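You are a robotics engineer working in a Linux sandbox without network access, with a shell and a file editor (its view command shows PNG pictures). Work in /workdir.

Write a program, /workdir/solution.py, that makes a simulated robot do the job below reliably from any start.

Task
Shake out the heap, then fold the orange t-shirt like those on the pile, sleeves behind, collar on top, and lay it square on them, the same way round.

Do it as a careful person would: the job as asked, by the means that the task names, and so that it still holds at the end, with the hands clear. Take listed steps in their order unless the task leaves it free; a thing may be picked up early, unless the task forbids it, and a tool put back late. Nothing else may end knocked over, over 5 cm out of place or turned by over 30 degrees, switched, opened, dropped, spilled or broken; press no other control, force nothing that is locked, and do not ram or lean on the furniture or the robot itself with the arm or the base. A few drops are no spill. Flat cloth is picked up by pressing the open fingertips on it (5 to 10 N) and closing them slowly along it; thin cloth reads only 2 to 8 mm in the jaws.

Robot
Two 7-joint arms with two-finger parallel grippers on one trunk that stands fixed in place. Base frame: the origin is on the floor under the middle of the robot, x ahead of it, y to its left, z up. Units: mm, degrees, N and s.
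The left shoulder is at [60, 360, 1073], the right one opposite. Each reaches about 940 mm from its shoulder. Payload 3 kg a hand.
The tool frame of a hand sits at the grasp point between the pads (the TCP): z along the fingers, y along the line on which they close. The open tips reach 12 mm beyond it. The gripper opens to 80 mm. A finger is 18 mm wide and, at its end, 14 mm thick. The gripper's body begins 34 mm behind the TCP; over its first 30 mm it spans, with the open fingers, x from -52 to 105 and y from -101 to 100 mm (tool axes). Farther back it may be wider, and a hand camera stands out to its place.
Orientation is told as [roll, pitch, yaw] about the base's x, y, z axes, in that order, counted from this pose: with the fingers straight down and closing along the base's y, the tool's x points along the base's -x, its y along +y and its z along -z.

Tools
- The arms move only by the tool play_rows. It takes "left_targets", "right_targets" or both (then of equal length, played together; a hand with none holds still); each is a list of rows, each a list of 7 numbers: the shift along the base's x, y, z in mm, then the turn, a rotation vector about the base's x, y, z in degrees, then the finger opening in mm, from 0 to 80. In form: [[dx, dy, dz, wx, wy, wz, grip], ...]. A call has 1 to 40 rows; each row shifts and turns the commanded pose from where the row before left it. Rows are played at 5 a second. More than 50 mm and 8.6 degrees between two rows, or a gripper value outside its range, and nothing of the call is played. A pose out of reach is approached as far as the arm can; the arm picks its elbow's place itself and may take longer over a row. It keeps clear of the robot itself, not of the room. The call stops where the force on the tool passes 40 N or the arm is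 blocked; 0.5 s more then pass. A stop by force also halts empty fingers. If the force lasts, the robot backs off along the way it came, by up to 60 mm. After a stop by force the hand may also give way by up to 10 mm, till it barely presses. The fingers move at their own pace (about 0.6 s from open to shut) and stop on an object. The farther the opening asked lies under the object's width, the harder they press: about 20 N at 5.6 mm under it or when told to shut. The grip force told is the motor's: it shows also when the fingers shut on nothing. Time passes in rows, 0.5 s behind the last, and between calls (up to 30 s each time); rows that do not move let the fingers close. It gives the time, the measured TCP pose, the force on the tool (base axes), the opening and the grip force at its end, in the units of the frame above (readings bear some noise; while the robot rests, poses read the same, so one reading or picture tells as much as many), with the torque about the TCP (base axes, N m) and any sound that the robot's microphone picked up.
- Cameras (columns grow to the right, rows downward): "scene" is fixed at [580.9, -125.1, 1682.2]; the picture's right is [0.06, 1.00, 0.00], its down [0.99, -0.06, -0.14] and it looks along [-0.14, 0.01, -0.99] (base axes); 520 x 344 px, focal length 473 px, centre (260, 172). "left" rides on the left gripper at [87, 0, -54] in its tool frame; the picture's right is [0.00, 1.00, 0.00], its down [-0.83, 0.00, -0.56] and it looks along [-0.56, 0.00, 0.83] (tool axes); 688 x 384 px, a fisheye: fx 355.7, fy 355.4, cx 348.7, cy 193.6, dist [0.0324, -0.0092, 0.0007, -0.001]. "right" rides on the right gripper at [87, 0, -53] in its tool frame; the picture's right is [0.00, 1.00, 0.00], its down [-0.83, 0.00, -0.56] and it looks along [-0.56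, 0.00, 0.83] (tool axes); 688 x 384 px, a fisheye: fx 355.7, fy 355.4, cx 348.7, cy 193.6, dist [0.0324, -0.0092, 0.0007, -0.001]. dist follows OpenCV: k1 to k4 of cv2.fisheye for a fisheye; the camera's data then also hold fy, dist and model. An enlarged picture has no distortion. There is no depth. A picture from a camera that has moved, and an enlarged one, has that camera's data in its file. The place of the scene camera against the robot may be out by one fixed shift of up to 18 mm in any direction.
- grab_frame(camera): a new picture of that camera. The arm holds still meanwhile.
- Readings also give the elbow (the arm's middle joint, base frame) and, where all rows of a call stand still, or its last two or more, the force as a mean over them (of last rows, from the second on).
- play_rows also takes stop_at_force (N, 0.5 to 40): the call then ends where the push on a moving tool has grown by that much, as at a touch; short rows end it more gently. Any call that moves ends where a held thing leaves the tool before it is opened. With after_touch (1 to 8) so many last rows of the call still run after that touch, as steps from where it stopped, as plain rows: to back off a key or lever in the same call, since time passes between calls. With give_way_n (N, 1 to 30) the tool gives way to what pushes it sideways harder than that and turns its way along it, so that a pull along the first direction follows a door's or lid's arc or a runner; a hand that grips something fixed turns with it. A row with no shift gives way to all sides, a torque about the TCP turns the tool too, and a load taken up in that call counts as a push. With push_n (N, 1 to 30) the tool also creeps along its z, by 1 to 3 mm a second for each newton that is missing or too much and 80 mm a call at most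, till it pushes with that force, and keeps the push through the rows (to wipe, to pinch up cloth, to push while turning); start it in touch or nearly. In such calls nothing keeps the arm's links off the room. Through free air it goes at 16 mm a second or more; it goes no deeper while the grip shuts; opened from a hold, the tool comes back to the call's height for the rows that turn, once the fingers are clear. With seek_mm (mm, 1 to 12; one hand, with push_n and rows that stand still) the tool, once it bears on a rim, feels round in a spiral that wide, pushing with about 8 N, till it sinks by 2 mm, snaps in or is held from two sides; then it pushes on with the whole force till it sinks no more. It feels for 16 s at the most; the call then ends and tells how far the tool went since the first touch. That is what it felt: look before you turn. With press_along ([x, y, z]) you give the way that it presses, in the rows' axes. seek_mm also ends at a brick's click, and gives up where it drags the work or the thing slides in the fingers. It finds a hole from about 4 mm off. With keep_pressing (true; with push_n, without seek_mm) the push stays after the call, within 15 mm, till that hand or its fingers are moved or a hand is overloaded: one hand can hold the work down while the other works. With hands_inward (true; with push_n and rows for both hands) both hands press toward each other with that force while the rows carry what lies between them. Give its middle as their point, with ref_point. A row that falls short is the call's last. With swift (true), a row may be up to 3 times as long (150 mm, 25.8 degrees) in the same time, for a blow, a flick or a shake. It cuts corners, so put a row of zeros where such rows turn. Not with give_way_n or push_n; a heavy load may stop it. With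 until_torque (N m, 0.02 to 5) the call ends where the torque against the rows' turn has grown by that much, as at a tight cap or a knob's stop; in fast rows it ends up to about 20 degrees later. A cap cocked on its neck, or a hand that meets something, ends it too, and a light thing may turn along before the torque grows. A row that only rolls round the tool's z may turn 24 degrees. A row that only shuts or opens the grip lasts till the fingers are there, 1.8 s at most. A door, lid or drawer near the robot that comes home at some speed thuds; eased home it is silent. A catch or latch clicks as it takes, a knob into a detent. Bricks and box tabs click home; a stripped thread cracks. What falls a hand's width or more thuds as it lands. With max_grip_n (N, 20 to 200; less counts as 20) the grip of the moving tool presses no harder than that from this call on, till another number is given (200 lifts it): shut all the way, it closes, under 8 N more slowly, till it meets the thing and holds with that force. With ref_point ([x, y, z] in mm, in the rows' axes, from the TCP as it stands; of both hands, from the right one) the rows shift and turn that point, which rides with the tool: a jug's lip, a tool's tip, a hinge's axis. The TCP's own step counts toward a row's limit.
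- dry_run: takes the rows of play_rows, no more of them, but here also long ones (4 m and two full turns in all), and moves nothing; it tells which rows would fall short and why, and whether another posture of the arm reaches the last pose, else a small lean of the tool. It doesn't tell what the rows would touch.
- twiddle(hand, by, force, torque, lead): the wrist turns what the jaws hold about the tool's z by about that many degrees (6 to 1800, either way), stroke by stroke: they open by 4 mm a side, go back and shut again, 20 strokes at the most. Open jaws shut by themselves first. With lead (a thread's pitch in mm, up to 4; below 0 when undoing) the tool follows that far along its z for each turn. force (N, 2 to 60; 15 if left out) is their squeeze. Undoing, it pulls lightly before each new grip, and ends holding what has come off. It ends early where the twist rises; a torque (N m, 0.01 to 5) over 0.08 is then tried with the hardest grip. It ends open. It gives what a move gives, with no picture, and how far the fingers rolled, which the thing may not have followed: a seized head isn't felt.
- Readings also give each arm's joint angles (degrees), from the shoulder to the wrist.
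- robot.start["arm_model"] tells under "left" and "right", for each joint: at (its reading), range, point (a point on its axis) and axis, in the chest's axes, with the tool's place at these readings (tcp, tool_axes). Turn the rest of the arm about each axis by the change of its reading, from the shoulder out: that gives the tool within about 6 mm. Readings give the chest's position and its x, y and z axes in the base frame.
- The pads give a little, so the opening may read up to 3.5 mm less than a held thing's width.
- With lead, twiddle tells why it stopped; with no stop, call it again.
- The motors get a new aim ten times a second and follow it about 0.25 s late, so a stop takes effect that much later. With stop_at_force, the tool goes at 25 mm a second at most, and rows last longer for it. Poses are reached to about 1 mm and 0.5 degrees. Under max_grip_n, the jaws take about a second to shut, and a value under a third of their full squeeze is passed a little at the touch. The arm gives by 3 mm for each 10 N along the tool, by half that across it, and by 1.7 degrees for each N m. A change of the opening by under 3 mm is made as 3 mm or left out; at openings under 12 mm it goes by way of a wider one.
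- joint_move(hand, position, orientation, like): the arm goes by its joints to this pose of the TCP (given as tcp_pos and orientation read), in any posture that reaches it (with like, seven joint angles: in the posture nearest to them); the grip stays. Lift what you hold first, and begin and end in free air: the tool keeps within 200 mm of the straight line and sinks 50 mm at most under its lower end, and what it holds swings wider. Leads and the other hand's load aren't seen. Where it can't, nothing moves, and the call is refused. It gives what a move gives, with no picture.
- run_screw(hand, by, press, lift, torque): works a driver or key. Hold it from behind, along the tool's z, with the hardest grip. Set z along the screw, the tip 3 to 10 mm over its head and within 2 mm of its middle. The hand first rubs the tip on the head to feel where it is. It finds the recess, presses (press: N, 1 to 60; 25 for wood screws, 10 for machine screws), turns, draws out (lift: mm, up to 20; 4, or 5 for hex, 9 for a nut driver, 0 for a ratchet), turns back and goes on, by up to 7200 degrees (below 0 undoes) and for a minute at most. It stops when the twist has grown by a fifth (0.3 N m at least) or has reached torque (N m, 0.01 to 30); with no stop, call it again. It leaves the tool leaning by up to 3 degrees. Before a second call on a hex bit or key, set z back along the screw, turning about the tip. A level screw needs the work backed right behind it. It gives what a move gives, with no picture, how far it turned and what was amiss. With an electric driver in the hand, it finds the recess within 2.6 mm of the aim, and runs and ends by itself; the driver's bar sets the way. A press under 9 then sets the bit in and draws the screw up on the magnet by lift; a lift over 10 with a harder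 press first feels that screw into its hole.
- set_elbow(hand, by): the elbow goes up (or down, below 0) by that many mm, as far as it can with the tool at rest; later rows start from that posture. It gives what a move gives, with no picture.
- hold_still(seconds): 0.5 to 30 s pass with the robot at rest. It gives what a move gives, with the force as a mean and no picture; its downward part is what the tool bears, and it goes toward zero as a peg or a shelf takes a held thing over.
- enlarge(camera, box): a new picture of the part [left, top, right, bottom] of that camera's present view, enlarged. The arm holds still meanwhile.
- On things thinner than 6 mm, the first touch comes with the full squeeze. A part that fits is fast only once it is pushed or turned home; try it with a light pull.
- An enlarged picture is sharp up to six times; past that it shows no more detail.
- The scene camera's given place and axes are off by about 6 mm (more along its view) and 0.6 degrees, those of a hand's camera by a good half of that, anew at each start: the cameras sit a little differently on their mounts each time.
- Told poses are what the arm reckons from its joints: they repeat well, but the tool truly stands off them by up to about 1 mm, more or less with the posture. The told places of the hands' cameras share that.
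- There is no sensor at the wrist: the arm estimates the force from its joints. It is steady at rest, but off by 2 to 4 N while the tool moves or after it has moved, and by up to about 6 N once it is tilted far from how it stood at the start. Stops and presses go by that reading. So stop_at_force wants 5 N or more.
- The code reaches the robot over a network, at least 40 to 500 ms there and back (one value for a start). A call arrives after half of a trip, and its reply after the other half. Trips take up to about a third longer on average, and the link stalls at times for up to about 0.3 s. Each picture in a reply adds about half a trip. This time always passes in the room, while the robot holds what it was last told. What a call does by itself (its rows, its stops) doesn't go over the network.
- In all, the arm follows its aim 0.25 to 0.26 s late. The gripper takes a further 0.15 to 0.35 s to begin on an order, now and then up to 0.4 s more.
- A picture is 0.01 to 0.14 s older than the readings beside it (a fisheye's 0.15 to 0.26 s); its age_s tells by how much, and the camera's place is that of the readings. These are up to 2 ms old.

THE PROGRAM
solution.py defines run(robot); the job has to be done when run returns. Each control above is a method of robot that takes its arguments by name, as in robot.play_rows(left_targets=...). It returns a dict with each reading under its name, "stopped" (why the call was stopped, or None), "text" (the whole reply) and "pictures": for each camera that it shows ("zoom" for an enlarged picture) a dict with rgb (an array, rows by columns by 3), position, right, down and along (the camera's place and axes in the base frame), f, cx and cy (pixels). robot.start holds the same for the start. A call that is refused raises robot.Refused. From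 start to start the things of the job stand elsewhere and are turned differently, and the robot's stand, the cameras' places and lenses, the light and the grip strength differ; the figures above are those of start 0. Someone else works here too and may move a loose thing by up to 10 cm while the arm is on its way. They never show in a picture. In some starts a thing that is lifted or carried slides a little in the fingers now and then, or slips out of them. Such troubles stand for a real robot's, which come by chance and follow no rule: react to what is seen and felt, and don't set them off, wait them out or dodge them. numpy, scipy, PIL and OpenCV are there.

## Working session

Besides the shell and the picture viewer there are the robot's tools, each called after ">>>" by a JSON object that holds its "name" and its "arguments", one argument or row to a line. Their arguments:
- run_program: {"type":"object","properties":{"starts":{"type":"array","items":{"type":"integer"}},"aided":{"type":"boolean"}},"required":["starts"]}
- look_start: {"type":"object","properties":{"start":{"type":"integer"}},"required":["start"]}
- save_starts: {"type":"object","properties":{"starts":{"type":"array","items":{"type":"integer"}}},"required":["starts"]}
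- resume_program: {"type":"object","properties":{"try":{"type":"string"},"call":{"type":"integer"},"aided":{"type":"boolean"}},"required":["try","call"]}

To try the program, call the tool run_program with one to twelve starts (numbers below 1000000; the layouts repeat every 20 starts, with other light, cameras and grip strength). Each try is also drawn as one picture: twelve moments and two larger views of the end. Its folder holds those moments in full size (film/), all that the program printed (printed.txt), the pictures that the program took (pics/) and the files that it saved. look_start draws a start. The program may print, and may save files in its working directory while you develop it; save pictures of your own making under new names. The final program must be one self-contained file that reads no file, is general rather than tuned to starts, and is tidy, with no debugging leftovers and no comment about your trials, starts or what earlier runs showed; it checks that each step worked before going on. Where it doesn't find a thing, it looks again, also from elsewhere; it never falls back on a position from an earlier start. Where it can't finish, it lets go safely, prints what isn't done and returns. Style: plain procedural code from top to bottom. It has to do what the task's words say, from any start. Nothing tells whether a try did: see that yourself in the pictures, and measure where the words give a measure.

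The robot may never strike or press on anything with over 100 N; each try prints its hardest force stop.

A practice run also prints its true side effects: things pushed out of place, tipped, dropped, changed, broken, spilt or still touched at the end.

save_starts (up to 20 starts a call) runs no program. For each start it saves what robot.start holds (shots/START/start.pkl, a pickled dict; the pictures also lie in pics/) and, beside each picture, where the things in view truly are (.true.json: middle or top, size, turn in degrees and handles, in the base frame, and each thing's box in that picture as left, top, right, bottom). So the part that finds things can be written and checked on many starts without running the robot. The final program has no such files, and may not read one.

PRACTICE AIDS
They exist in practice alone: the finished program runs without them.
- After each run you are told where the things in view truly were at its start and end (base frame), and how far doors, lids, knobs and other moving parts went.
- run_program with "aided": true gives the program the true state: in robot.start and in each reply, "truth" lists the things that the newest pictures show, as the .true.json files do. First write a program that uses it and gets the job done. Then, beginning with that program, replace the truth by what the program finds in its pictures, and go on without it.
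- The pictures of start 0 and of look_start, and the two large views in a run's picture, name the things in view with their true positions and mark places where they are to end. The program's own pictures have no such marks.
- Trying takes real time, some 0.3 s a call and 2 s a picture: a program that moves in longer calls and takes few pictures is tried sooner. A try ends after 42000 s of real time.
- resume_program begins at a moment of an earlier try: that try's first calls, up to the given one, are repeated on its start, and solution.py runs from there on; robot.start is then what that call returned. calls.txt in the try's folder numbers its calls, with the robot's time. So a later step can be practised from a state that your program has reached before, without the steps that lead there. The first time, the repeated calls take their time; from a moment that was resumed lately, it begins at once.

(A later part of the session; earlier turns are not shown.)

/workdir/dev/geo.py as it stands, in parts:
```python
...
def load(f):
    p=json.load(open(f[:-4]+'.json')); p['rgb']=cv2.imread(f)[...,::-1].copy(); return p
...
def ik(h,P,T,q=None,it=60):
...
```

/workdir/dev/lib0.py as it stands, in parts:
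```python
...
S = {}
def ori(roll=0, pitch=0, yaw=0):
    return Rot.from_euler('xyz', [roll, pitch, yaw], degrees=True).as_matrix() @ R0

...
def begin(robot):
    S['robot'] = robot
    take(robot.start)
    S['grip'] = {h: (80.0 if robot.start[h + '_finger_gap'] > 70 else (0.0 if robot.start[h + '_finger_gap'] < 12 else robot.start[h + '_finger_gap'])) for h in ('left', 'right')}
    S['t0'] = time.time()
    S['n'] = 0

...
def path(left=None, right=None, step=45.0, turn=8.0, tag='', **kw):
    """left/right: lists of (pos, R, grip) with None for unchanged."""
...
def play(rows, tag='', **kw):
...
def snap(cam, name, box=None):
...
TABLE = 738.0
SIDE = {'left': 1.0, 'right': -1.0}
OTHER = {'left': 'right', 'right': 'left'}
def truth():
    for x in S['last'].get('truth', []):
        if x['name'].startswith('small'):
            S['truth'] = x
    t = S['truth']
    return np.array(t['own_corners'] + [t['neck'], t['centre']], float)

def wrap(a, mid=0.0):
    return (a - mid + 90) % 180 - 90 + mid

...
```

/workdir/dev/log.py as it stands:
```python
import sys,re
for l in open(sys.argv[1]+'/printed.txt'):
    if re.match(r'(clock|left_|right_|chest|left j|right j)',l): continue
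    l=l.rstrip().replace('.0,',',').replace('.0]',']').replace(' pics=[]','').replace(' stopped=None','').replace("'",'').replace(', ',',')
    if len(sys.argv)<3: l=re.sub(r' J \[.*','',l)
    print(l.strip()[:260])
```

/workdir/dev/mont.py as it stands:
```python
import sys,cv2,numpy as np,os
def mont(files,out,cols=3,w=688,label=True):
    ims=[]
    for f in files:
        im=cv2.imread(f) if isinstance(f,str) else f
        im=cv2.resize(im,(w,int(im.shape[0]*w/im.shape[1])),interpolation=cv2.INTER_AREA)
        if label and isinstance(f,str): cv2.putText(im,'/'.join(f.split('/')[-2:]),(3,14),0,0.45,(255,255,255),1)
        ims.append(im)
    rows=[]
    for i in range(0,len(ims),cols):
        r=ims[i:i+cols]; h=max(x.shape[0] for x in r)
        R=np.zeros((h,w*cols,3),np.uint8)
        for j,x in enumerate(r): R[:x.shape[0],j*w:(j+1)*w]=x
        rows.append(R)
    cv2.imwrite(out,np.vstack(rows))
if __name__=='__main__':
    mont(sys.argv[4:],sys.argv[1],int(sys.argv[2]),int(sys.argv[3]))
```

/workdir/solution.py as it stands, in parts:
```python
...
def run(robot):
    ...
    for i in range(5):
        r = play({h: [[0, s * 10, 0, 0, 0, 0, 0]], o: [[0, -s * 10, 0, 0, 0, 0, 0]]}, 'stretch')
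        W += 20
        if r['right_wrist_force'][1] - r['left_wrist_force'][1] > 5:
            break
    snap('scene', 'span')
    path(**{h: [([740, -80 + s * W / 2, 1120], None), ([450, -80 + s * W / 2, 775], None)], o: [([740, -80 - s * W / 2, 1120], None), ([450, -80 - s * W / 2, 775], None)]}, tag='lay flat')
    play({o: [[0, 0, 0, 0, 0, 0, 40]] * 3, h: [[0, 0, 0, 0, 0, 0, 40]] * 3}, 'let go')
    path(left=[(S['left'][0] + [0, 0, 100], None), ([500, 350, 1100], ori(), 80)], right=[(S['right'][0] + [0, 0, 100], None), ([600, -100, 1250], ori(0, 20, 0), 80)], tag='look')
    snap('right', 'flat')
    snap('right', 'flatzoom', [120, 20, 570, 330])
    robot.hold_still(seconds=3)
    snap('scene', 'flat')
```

View /workdir/pics/m.png

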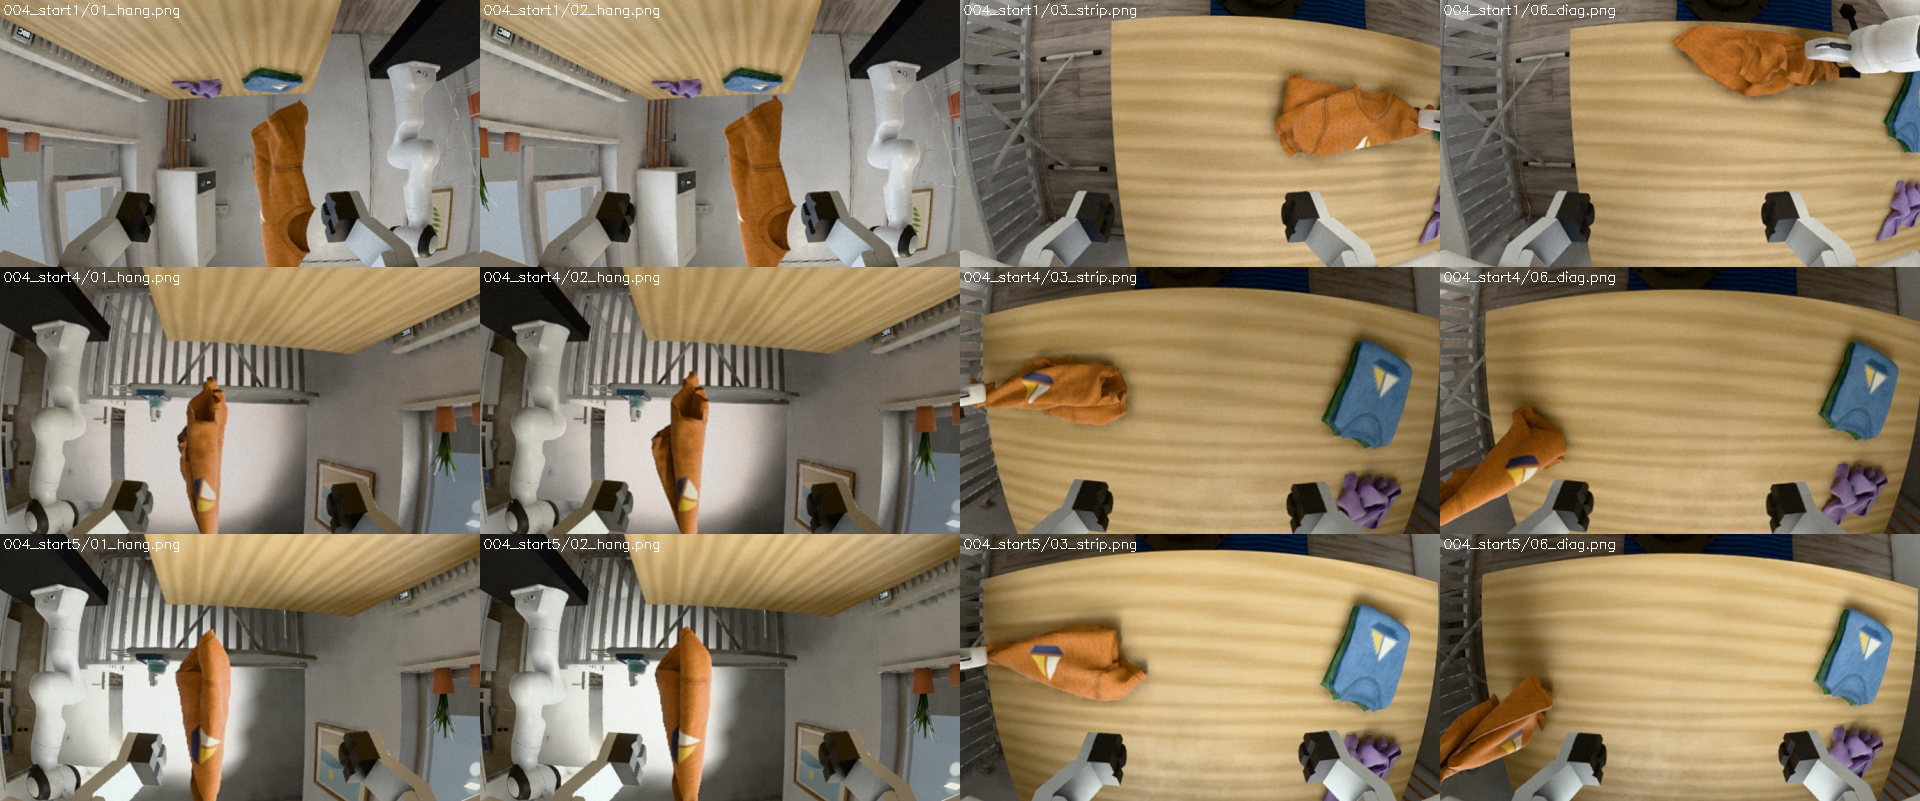

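```bash
cd /workdir/dev && python3 - <<'EOF'
import pickle
d={}
for i in range(20):
    s=pickle.load(open(f'../shots/{i}/start.pkl','rb'))
    d[i]=[round(v) for v in s['left_tcp_pos']]
open('lib0.py','a').write('''
STARTS = %r

def layout(robot):
    p = np.array(robot.start['left_tcp_pos'])
    return min(STARTS, key=lambda k: np.linalg.norm(p - STARTS[k]))
''' % d)
EOF
python3 - <<'EOF'
import sys; sys.path.insert(0,'/workdir/dev')
from geo import *
for h,s in (('left',1),('right',-1)):
  for P,R in (((560,-30+s*300,950),ori(0,-90,-s*75)),((480,-30+s*200,950),ori(0,-90,-s*60)),((560,-30,950),ori(0,-90,-s*60)),((560,-30,1200),ori(0,-90,-s*60)),((560,-30,1450),ori(0,-70,-s*50)),((560,-30,1500),ori(0,-70,-s*50)),((820,-50+s*125,1130),ori(0,-30,0)),((820,-50+s*125,775),ori(0,-25,0)),((440,-50+s*125,775),ori(0,0,0)),((520,-50,1350),ori(0,20,0)),((520,-50,1300),ori(0,20,0))):
    q,e,a=ik(h,np.array(P,float),R); print(h,P,q.round(),round(e,1),round(a,1))
EOF
cat > e3.py <<'EOF'

YC = -50.0

def pinch2(pts, yaws, mode, gap=44):
    w = {}
    for h in pts:
        far = np.hypot(pts[h][0] - 60, pts[h][1] - SIDE[h] * 360)
        R = ori(0, 0, yaws[h])
        if far > 750:
            az = np.degrees(np.arctan2(pts[h][1] - SIDE[h] * 360, pts[h][0] - 60))
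            R = ori(0, -min(35, (far - 750) * 0.35 + 5), az)
        w[h] = [([*pts[h], 850], R, gap), ([*pts[h], TABLE + 24], R, gap)]
    path(**w, tag='to pinch')
    shut = [[0, 0, 0, 0, 0, 0, float(g)] for g in np.linspace(gap, 0, 6)[1:]] + [[0] * 7] * 2
    if mode == 'push':
        return play({h: [[0, 0, 0, 0, 0, 0, gap]] + shut for h in pts}, 'pinch push', push_n=7)
    r = play({h: [[0, 0, TABLE + 16 - S[h][0][2], 0, 0, 0, gap]] for h in pts}, 'press')
    return play({h: shut for h in pts}, 'pinch pos')

def hang_pose(h):
    return [560, -30, 1450], ori(0, -70, -SIDE[h] * 50)

def watch_pose(o):
    return [560, -30 + SIDE[o] * 320, 960], ori(0, -90, -SIDE[o] * 80), 70

def catch(h):
    o = OTHER[h]
    s = SIDE[o]
    play({h: [[0, 0, -70, 0, 0, 0, 0], [0, 0, 70, 0, 0, 0, 0]] * 2 + [[0] * 7] * 6}, 'shake', swift=True)
    snap(o, 'hangA')
    T = truth()
    k = int(np.argmin(T[:4, 2]))
    R = ori(0, -90, -s * 55)
    path(**{o: [(T[k] + [0, 0, 20] - 170 * R[:, 2], R, 60)]}, tag='pre')
    snap(o, 'hangB')
    T = truth()
    path(**{o: [(T[k] + [0, 0, 22] + 2 * R[:, 2], R, 60)]}, tag='in', step=35)
    play({o: [[0] * 7]}, 'shut')
    snap(o, 'held')
    W = np.linalg.norm(S[h][0] - S[o][0])
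    print('caught', k, W)
    return k, W

def both(x, W, z, pitch=0, g=None):
    return {h: ([x, YC + SIDE[h] * W / 2, z], ori(0, pitch, 0), g) for h in SIDE}

def go(*ws, **kw):
    return path(left=[w['left'] for w in ws], right=[w['right'] for w in ws], **kw)

def lay(W, hang, mode):
    top = TABLE + hang + 15
    go(both(600, W, top + 60, -10), tag='spread')
    snap('scene', 'spread')
    rows = [[50, 0, 40, 0, 0, 0, 0], [-50, 0, -40, 0, 0, 0, 0]] * 2 + [[0] * 7]
    play({h: rows for h in SIDE}, 'shake', swift=True)
    if mode == 'toward':
        go(both(830, W, top, -30), both(450, W, 790, 0), both(435, W - 10, 768, 0), tag='lay toward', step=50)
    elif mode == 'away':
        go(both(430, W, top, 0), both(800, W, 790, -25), both(815, W - 10, 768, -25), tag='lay away', step=50)
    else:
        go(both(500, W, top + 30, -10), both(500, W, top + 30, -10), tag='back')
        dz = 790 - top - 30
        rows = [[140, 0, 0, 0, 0, 0, 0], [140, 0, 0, 0, 0, 0, 0], [0] * 7] + [[-100, 0, dz / 3 * f, 0, 0, 0, 0] for f in (1.0, 1.0, 0.7)] + [[-30, 0, dz * 0.1, 0, 0, 0, 0], [-15, 0, -22, 0, 0, 0, 0]]
        rows = [r if np.linalg.norm(r[:3]) < 149 else [*(np.array(r[:3]) * 149 / np.linalg.norm(r[:3])), 0, 0, 0, 0] for r in rows]
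        play({h: [list(map(float, r)) for r in rows] for h in SIDE}, 'fling', swift=True)
        go(both(435, W - 10, 768, 0), tag='settle')
    play({h: [[0, 0, 0, 0, 0, 0, 45]] for h in SIDE}, 'let go')
    path(left=[(S['left'][0] + [0, 0, 90], None), ([520, 330, 1200], ori(-25, 10, 0), 80)], right=[(S['right'][0] + [0, 0, 90], None), ([520, -80, 1290], ori(0, 18, 0), 80)], tag='look', step=50)
    snap('right', 'top')
    snap('right', 'topzoom', [170, 20, 520, 330])
    snap('left', 'top')

def run(robot):
    begin(robot)
    v = layout(robot)
    mode = ('toward', 'away', 'fling')[v % 3]
    pmode = ('push', 'pos')[v % 2]
    print('variant', v, mode, pmode)
    T = truth()
    h = 'right'
    o = 'left'
    if v in (0, 1):
        c = robot.start['pictures']['scene']['position']
        path(left=[([520, 330, 1200], ori(0, -90, -60))])
        snap('left', 'up')
    path(left=[watch_pose('left')], tag='side')
    if v >= 8:
        path(right=[([*T[5, :2], 900], ori(), 50), ([*T[5, :2], 815], ori(), 50)], tag='to top')
        play({h: [[0] * 7]}, 'shut')
    else:
        d = T[5, :2] - T[2, :2]; d /= np.linalg.norm(d)
        pinch2({h: T[2, :2] + 18 * d}, {h: wrap(np.degrees(np.arctan2(d[1], d[0])), 10)}, 'push')
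    path(right=[(S[h][0] + [0, 0, 120], None), hang_pose(h)], tag='lift', step=50)
    k, W = catch(h)
    if v >= 8:
        play({h: [[0, 0, 0, 0, 0, 0, 70]]}, 'let go')
        path(right=[(S[h][0] + [-60, -200, 0], None), ([540, -330, 1200], ori(0, -80, 70)), watch_pose('right')], left=[(S['left'][0] + [0, 0, 30], None), ([560, -30, 1230], ori(0, -80, -52)), hang_pose('left')], tag='swap', step=50)
        k, W = catch('left')
        h, o = o, h
    path(**{h: [([580, YC + SIDE[h] * W * 0.36, 1180 + W * 0.3], ori(0, -45, -SIDE[h] * 25))], o: [([580, YC + SIDE[o] * W * 0.36, 1180 - W * 0.3], ori(0, -55, -SIDE[o] * 30))]}, tag='half')
    lay(W, 300, mode)
    for it in range(2):
        T = truth()
        ends = [int(np.argmin(np.linalg.norm(T[:4, :2] - [435 if mode != 'away' else 815, YC + s * W / 2], axis=1))) for s in (1, -1)]
        print('ends', ends)
        if sorted(ends) == [0, 1]:
            break
        pair = [0, 1] if sorted(ends) == [2, 3] else [2, 3]
        pair.sort(key=lambda k: -T[k, 1])
        pts, yaws = {}, {}
        for hh, k in zip(('left', 'right'), pair):
            d = T[5, :2] - T[k, :2]; d /= np.linalg.norm(d)
            pts[hh] = T[k, :2] + 24 * d
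            e = T[pair[0], :2] - T[pair[1], :2]
            yaws[hh] = wrap(np.degrees(np.arctan2(e[1], e[0])) - 90 + (90 if v % 4 < 2 else 0), -SIDE[hh] * 60 if v % 4 < 2 else 0)
        path(left=[([pts['left'][0] * 0.5 + 280, max(pts['left'][1], 120), 1000], ori(0, 0, yaws['left'] / 2))], right=[([pts['right'][0] * 0.5 + 280, min(pts['right'][1], -220), 1000], ori(0, 0, yaws['right'] / 2))], tag='via', step=50)
        pinch2(pts, yaws, pmode)
        path(**{hh: [(S[hh][0] + [0, 0, 100], None)] for hh in SIDE}, tag='up')
        snap('right', 'held')
        W = 255 if pair[0] < 2 else 440
        lay(W, 390 if pair[0] < 2 else 310, mode)
EOF
cat lib0.py e3.py > ../solution.py
```

```text
left (560, 270, 950) [ -11.   20.   -2.  135.   92.   90. -155.] 0.0 0.0
left (480, 170, 950) [   8.    5.   -4.  158.  123.   81. -166.] 0.0 0.0
left (560, -30, 950) [-42.  98.  76. 135. -19. -32. -91.] 4.6 3.3
left (560, -30, 1200) [  34.   -6.   -0.  126.  136.   39. -144.] 0.0 0.0
left (560, -30, 1450) [ 40. -11.  -1. 105.  33.  19. -36.] 0.0 0.0
left (560, -30, 1500) [ 36.  -9.   1.  97.  28.  26. -30.] 0.0 0.0
left (820, 75, 1130) [ 22.  34.   1.  71. -15.  48.  30.] 0.0 0.0
left (820, 75, 775) [ 24.  63.  -5.  71. -14.  23.  35.] 0.1 0.0
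left (440, 75, 775) [ 30.  24.   6. 140.  -8.  16.  43.] 0.0 0.0
left (520, -50, 1350) [ 24.  36.  32.  31.  -2. 130.  54.] 48.2 2.4
left (520, -50, 1300) [ 26.  38.  28.  31.  -2. 128.  51.] 17.6 0.8
right (560, -330, 950) [  10.   26.  -33.  132.   92.  104. -154.] 0.0 0.0
right (480, -230, 950) [  67.   17.  -72.  160.  119.   97. -159.] 0.0 0.0
right (560, -30, 950) [  42.   18.  -19.  138.  143.   74. -161.] 0.0 0.0
right (560, -30, 1200) [  58.  -12.  -28.  132.  129.   40. -143.] 0.0 0.0
right (560, -30, 1450) [ 29. -17.   4. 109.  45.  25. -47.] 0.0 0.0
right (560, -30, 1500) [ 24. -15.   7. 101.  40.  31. -41.] 0.0 0.0
right (820, -175, 1130) [  6.  27.  11.  83. -18.  43.  25.] 0.1 0.0
right (820, -175, 775) [ 16.  58.  -3.  83. -13.  16.  27.] 0.0 0.0
right (440, -175, 775) [ 12.  20.  10. 150. -18.  11.  39.] 0.1 0.0
right (520, -50, 1350) [ 11.  30.  38.  37.  -4. 133.  45.] 8.0 0.7
right (520, -50, 1300) [ 11.  20.  27.  58.   4. 120.  39.] 0.0 0.0
```

```bash
cd /workdir/dev && cat > e3g.py <<'EOF'

def run(robot):
    begin(robot)
    path(left=[([520, 330, 1200], ori(0, -80, -70))])
    snap('left', 'up')
    for pitch, az in ((-80, 80),):
        def watch(o): return ([470, -30 + SIDE[o] * 300, 1010], ori(0, pitch, -SIDE[o] * az), 70)
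        def hang(h): return ([560, -30, 1450], ori(0, -75, -SIDE[h] * 70))
        path(left=[watch('left')], right=[hang('right')], tag='watch', step=50)
        path(left=[([580, 130, 1010], None)], tag='pre')
        path(left=[([600, -50, 1010], None)], tag='in')
        path(right=[(S['right'][0] + [-40, -200, 0], None), ([520, -330, 1200], ori(0, -80, 75)), watch('right')], left=[(S['left'][0] + [0, 0, 30], None), ([560, -30, 1230], ori(0, -80, -75)), hang('left')], tag='swap', step=50)
        path(right=[([540, -200, 1010], None)], tag='pre')
        path(right=[([520, 0, 1010], None)], tag='in')
        W = 450
        h, o = 'left', 'right'
        path(**{h: [([580, -50 + SIDE[h] * W * 0.36, 1180 + W * 0.3], ori(0, -55, -SIDE[h] * 50))], o: [([580, -50 + SIDE[o] * W * 0.36, 1180 - W * 0.3], ori(0, -55, -SIDE[o] * 50))]}, tag='half')
        for x, z, p in ((600, 1120, -10), (830, 1050, -30), (450, 900, 0), (815, 900, -25)):
            path(**{h: [([x, -50 + SIDE[h] * W / 2, z], ori(0, p, 0))] for h in SIDE}, tag='both')
        path(left=[([520, 330, 1200], ori(-25, 10, 0), 80)], right=[([520, -80, 1290], ori(0, 18, 0), 80)], tag='look', step=50)
        snap('right', 'top'); snap('left', 'top')
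        path(left=[([500, 130, 1000], ori(0, 0, -90))], right=[([500, -130, 1000], ori(0, 0, 90))], tag='yaw', step=50)
        path(left=[([500, 60, 1000], ori(0, 0, -90))], right=[([500, -60, 1000], ori(0, 0, 90))], tag='close', step=20)
        path(left=[([500, 150, 1000], ori(0, 0, 0))], right=[([500, -150, 1000], ori(0, 0, 0))], tag='apart', step=50)
        path(left=[([500, 80, 1000], ori(0, 0, 0))], right=[([500, -80, 1000], ori(0, 0, 0))], tag='close', step=20)
EOF
cat lib0.py e3g.py > ../solution.py
```

```text
(no output)
```

>>> {"name": "run_program", "arguments": {
  "starts": [1]
}}

```text
start 1: the program ran to its end; ended at 54 s after 20 calls; force stops 1, the hardest at 52 N; side effects: none; picture: runs/005_start1/film.png
truly, at the start (base frame, mm): small t-shirt middle [615.0, -153.0, 775.0], its own corners (two of the hem, then the upper outer ends) [[608.0, -197.0, 741.0], [588.0, -147.0, 742.0], [606.0, -37.0, 741.0], [673.0, -193.0, 741.0]], the middle of its top edge [616.0, -124.0, 797.0], 18% lying open; folded t-shirt middle [597.0, 464.0, 771.0], turned -119.0 degrees; folded t-shirt middle [601.0, 456.0, 750.0], turned -121.0 degrees
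truly, at the end (base frame, mm): small t-shirt middle [615.0, -153.0, 775.0], its own corners (two of the hem, then the upper outer ends) [[608.0, -197.0, 741.0], [588.0, -147.0, 742.0], [606.0, -37.0, 741.0], [673.0, -193.0, 741.0]], the middle of its top edge [616.0, -124.0, 797.0], 18% lying open; folded t-shirt middle [597.0, 464.0, 771.0], turned -119.0 degrees; folded t-shirt middle [601.0, 456.0, 750.0], turned -121.0 degrees
clock 33.4] both (10 rows) stopped=None pics=[]
      left [451.3, 176.2, 899.5] [-0.3, -0.1, 0.0] F [-1.1, 0.4, 2.8] gap 69.9 0.0 J [20.2, -1.6, 4.9, 150.3, 0.7, 31.1, 24.6]
      right [450.5, -276.2, 899.5] [-0.4, -0.1, -0.2] F [-0.3, -1.2, 0.4] gap 69.9 0.0 J [21.0, -6.5, -9.2, 156.1, -2.8, 30.3, 14.5]
[   54s real, clock 36.0] both (9 rows) stopped=None pics=[]
      left [815.5, 175.5, 900.3] [0.1, -25.0, 0.2] F [-1.3, -2.4, 0.7] gap 69.9 0.0 J [17.5, 42.4, -4.3, 89.9, -9.0, 23.8, 22.6]
      right [815.8, -274.4, 900.3] [0.2, -24.9, 0.2] F [-0.5, -0.5, 0.0] gap 69.9 0.0 J [15.0, 39.9, -9.2, 95.5, 6.6, 20.4, 3.2]
[   60s real, clock 39.8] look (11 rows) stopped=None pics=[]
      left [519.1, 329.0, 1199.5] [-25.0, 9.9, -0.1] F [-1.7, -2.0, 0.5] gap 80.0 0.1 J [-6.8, -11.8, 0.2, 113.3, 23.7, 91.3, -6.7]
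      right [519.8, -81.0, 1289.5] [-0.1, 17.9, -0.2] F [-0.1, 0.7, 0.4] gap 80.0 0.0 J [30.5, 11.3, -3.6, 69.4, 9.6, 115.1, 30.0]
[   64s real] snap top (384, 688, 3)
[   75s real] snap top (384, 688, 3)
[   80s real, clock 44.5] yaw (12 rows) stopped=None pics=[]
      left [498.8, 130.7, 1001.0] [0.1, 0.0, -89.9] F [0.0, -0.6, 2.4] gap 80.0 0.0 J [11.4, -4.0, 16.2, 134.3, 1.4, 49.5, -63.3]
      right [500.5, -129.4, 1000.5] [-0.2, 0.1, 90.0] F [0.5, -1.2, 0.3] gap 80.0 0.0 J [30.1, -3.6, -2.4, 134.0, -0.4, 49.5, -62.0]
[   84s real, clock 47.5] close (4 rows) stopped=None pics=[]
      left [500.2, 59.5, 999.5] [0.2, 0.1, -89.9] F [-0.9, -0.9, 1.4] gap 80.0 0.1 J [-42.9, 11.4, 78.9, 126.6, -14.6, 52.0, -45.0]
      right [500.3, -59.0, 999.7] [0.2, -0.2, 90.0] F [0.7, -1.5, -0.8] gap 80.0 0.1 J [33.4, 2.4, 0.9, 126.8, 0.3, 50.8, -55.9]
[   89s real, clock 51.4] apart (12 rows) stopped=None pics=[]
      left [500.3, 149.2, 999.4] [-0.5, -0.1, -0.1] F [-0.4, -0.9, 1.2] gap 80.0 0.0 J [-49.3, -17.4, 73.3, 135.1, 21.9, 51.9, 9.2]
      right [500.2, -150.5, 999.4] [-0.2, -0.1, 0.1] F [-0.2, -0.5, -0.3] gap 80.0 0.1 J [27.0, -4.9, -1.5, 135.7, -0.4, 49.2, 25.7]
[   93s real, clock 53.7] close (4 rows) stopped=stopped in row 4 (right hand): the force on the tool passed its limit at 52 N (the readings are from after the stop) (hand on the other arm); the commanded pose is now the measured one pics=[]
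      left [507.2, 96.3, 997.8] [-3.8, -0.3, 0.8] F [-1.2, -0.4, 1.3] gap 80.0 0.1 J [-38.0, -1.9, 67.6, 131.5, 6.6, 47.2, 26.1]
      right [505.5, -99.8, 998.5] [4.0, 0.8, -1.5] F [0.4, -0.1, -1.0] gap 80.0 0.0 J [28.6, -0.9, 0.7, 131.5, 5.2, 48.1, 27.4]
```

```bash
cd /workdir; python3 dev/log.py runs/005_start1 x| head -44 | cut -c1-200; python3 dev/mont.py pics/m.png 3 600 runs/005_start1/0*_*.png
```

```text
[    5s real,clock 3.4]  (13 rows)
left [520.2,330.4,1199.8] [1.6,-80.2,-71.6] F [-1.8,-1.4,0.7] gap 80.0 0.1 J [27,-27.8,-41.5,140.5,69.3,69,-116.1]
right [487.3,-376,1113.5] [0,0,0] F [1.6,-0.6,0.1] gap 80.0 0.1 J [-2.3,-22.7,0,136,0,66.7,-2.2]
[   10s real] snap up (384,688,3)
[   16s real,clock 7.3] watch (13 rows)
left [469.4,270.7,1009.6] [0.1,-80,-80] F [0.2,-3.9,0.8] gap 69.9 0.1 J [34.1,-6,-49.1,150.8,78,80.4,-146]
right [559.9,-30.8,1450.4] [0,-74.9,70.1] F [-0.9,1.4,-2.4] gap 80.0 0.0 J [42,-14.7,-13.7,104.5,64.6,43.6,-73.8]
[   19s real,clock 9.6] pre (4 rows)
left [580.6,131.7,1010] [-0.4,-79.9,-79.7] F [-1.6,-3.5,0.9] gap 69.9 0.1 J [45.3,13.3,-40.4,132.4,101.1,79.3,-141]
right [559.7,-30.5,1450.5] [0.3,-75,69.8] F [-0.9,2,-0.5] gap 80.0 0.1 J [42,-14.7,-13.6,104.5,64.6,43.4,-73.7]
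[   22s real,clock 12.3] in (5 rows)
left [600.4,-51.4,1009.8] [-0.4,-79.8,-79.7] F [-2.2,-2.2,0.4] gap 69.9 0.0 J [54.5,23,-30,117.9,117.5,66.2,-136.9]
right [559.8,-30.6,1450.5] [0.3,-75,69.8] F [-1.3,1.7,-1.1] gap 80.0 0.0 J [42,-14.7,-13.6,104.5,64.6,43.4,-73.7]
[   29s real,clock 17.1] swap (16 rows)
left [559.4,-30.5,1450.7] [-1.5,-75.3,-68.6] F [-1.8,-2.6,2.6] gap 69.9 0.0 J [57.5,-10.1,-21.8,100.1,62.1,36.5,-70.2]
right [470,-330.5,1009.4] [-0.2,-79.9,80] F [-1,1.9,-2] gap 69.9 0.1 J [49,-2.8,-73.2,146.8,71.2,87.2,-146.5]
[   32s real,clock 19.4] pre (4 rows)
left [559,-31,1450.6] [-1.5,-75.3,-68.7] F [-0.9,-2.7,0.3] gap 69.9 0.0 J [57.5,-10.1,-21.7,100.1,62.1,36.4,-70.2]
right [539.4,-200.9,1009.8] [-0.1,-79.9,80] F [-0.9,2.2,-1.5] gap 69.9 0.0 J [59.7,9.5,-63.9,140.4,94.1,85.1,-143.8]
[   35s real,clock 21.9] in (5 rows)
left [559.1,-30.9,1450.5] [-1.5,-75.3,-68.7] F [-1.3,-2.4,1.6] gap 69.9 0.1 J [57.5,-10.1,-21.7,100.1,62.1,36.4,-70.2]
right [520.4,0.7,1010] [-0.1,-79.9,80] F [-1.6,2.4,-1.6] gap 69.9 0.1 J [74.9,11.4,-50.5,136.3,117.3,67.8,-143.1]
[   39s real,clock 24.4] half (5 rows)
left [580.4,112.3,1315.2] [0.7,-54.9,-50.6] F [-1.6,-1.3,0.5] gap 69.9 0.1 J [41,-20.4,-15.6,123.4,33.5,29.3,-48.8]
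right [579.6,-210.7,1045.2] [0.1,-55.3,50.1] F [-0.7,2.1,0.3] gap 69.9 0.0 J [68.8,-13.5,-52.7,140.8,88.5,19.8,-117.6]
[   43s real,clock 27.1] both (9 rows)
left [600.4,175.8,1119.7] [0.1,-9.9,0.1] F [-0.6,-0.5,0.7] gap 69.9 0.1 J [18.1,-2.9,1.6,117.2,-4.1,56.5,21.8]
right [600.8,-275.5,1119.5] [-0.1,-9.8,-0.1] F [-0.3,-0.3,-0.6] gap 69.9 0.0 J [21.5,-7.3,-11.7,122.1,-4,55.4,11.9]
[   46s real,clock 29.8] both (6 rows)
left [829.5,174.5,1051.3] [0.1,-29.7,0.1] F [-0.4,-1.5,1.4] gap 69.9 0.1 J [15.8,32,-2,85.9,-11.3,33.7,22.4]
right [829.4,-274.4,1051.3] [0,-29.8,0.3] F [-0.3,0.9,-1.2] gap 69.9 0.1 J [15.8,28.8,-10.7,92.1,2.9,29.9,5.4]
[   51s real,clock 33.4] both (10 rows)
left [451.3,176.2,899.5] [-0.3,-0.1,0] F [-1.1,0.4,2.8] gap 69.9 0.0 J [20.2,-1.6,4.9,150.3,0.7,31.1,24.6]
right [450.5,-276.2,899.5] [-0.4,-0.1,-0.2] F [-0.3,-1.2,0.4] gap 69.9 0.0 J [21,-6.5,-9.2,156.1,-2.8,30.3,14.5]
[   54s real,clock 36] both (9 rows)
left [815.5,175.5,900.3] [0.1,-25,0.2] F [-1.3,-2.4,0.7] gap 69.9 0.0 J [17.5,42.4,-4.3,89.9,-9,23.8,22.6]
right [815.8,-274.4,900.3] [0.2,-24.9,0.2] F [-0.5,-0.5,0] gap 69.9 0.0 J [15,39.9,-9.2,95.5,6.6,20.4,3.2]
[   60s real,clock 39.8] look (11 rows)
left [519.1,329,1199.5] [-25,9.9,-0.1] F [-1.7,-2,0.5] gap 80.0 0.1 J [-6.8,-11.8,0.2,113.3,23.7,91.3,-6.7]
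right [519.8,-81,1289.5] [-0.1,17.9,-0.2] F [-0.1,0.7,0.4] gap 80.0 0.0 J [30.5,11.3,-3.6,69.4,9.6,115.1,30]
[   64s real] snap top (384,688,3)
[   75s real] snap top (384,688,3)
[   80s real,clock 44.5] yaw (12 rows)
left [498.8,130.7,1001] [0.1,0,-89.9] F [0,-0.6,2.4] gap 80.0 0.0 J [11.4,-4,16.2,134.3,1.4,49.5,-63.3]
```

View /workdir/pics/m.png

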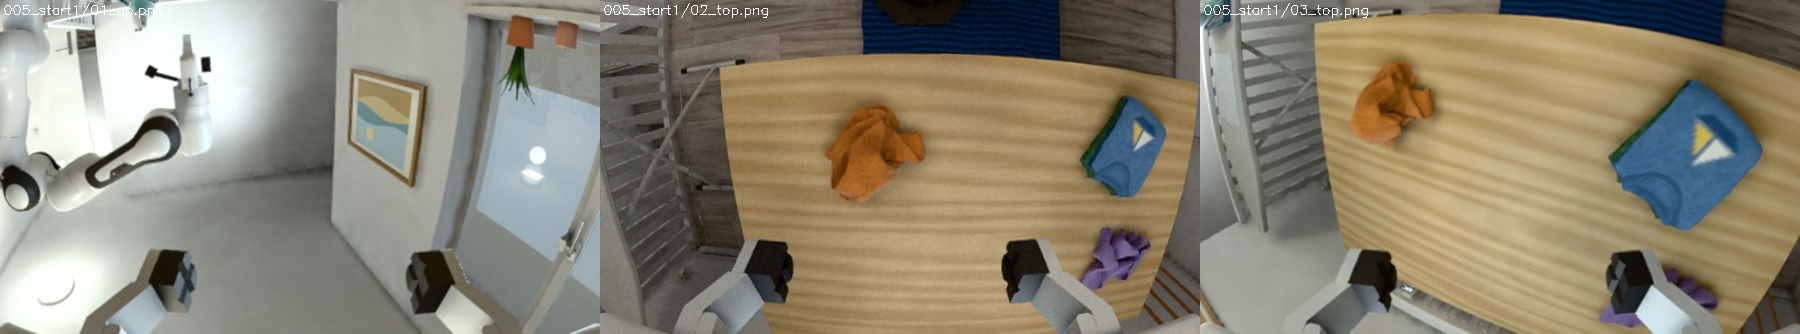

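```bash
cd /workdir/dev && python3 - <<'EOF'
s=open('e3.py').read()
s=s.replace("ori(0, -70, -SIDE[h] * 50)","ori(0, -75, -SIDE[h] * 70)")
s=s.replace("return [560, -30 + SIDE[o] * 320, 960], ori(0, -90, -SIDE[o] * 80), 70","return [470, -30 + SIDE[o] * 280, 990], ori(0, -80, -SIDE[o] * 80), 70")
s=s.replace("R = ori(0, -90, -s * 55)","R = ori(0, -80, -s * 80)").replace("170 * R","160 * R")
s=s.replace("""    if v in (0, 1):
        c = robot.start['pictures']['scene']['position']
        path(left=[([520, 330, 1200], ori(0, -90, -60))])
        snap('left', 'up')
""","")
s=s.replace("(S[h][0] + [-60, -200, 0], None), ([540, -330, 1200], ori(0, -80, 70))","(S[h][0] + [-40, -200, 0], None), ([520, -330, 1200], ori(0, -80, 75))").replace("ori(0, -80, -52)","ori(0, -80, -75)")
s=s.replace("ori(0, -45, -SIDE[h] * 25)","ori(0, -55, -SIDE[h] * 50)").replace("ori(0, -55, -SIDE[o] * 30)","ori(0, -55, -SIDE[o] * 50)")
s=s.replace("([520, 330, 1200], ori(-25, 10, 0), 80)","([560, 250, 1200], ori(-25, 10, 0), 80)").replace("ori(0, 18, 0), 80)","ori(0, 20, 0), 80)").replace("[170, 20, 520, 330]","[170, 30, 530, 300]")
open('e3.py','w').write(s)
EOF
cat lib0.py e3.py > ../solution.py
```

```text
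(no output)
```

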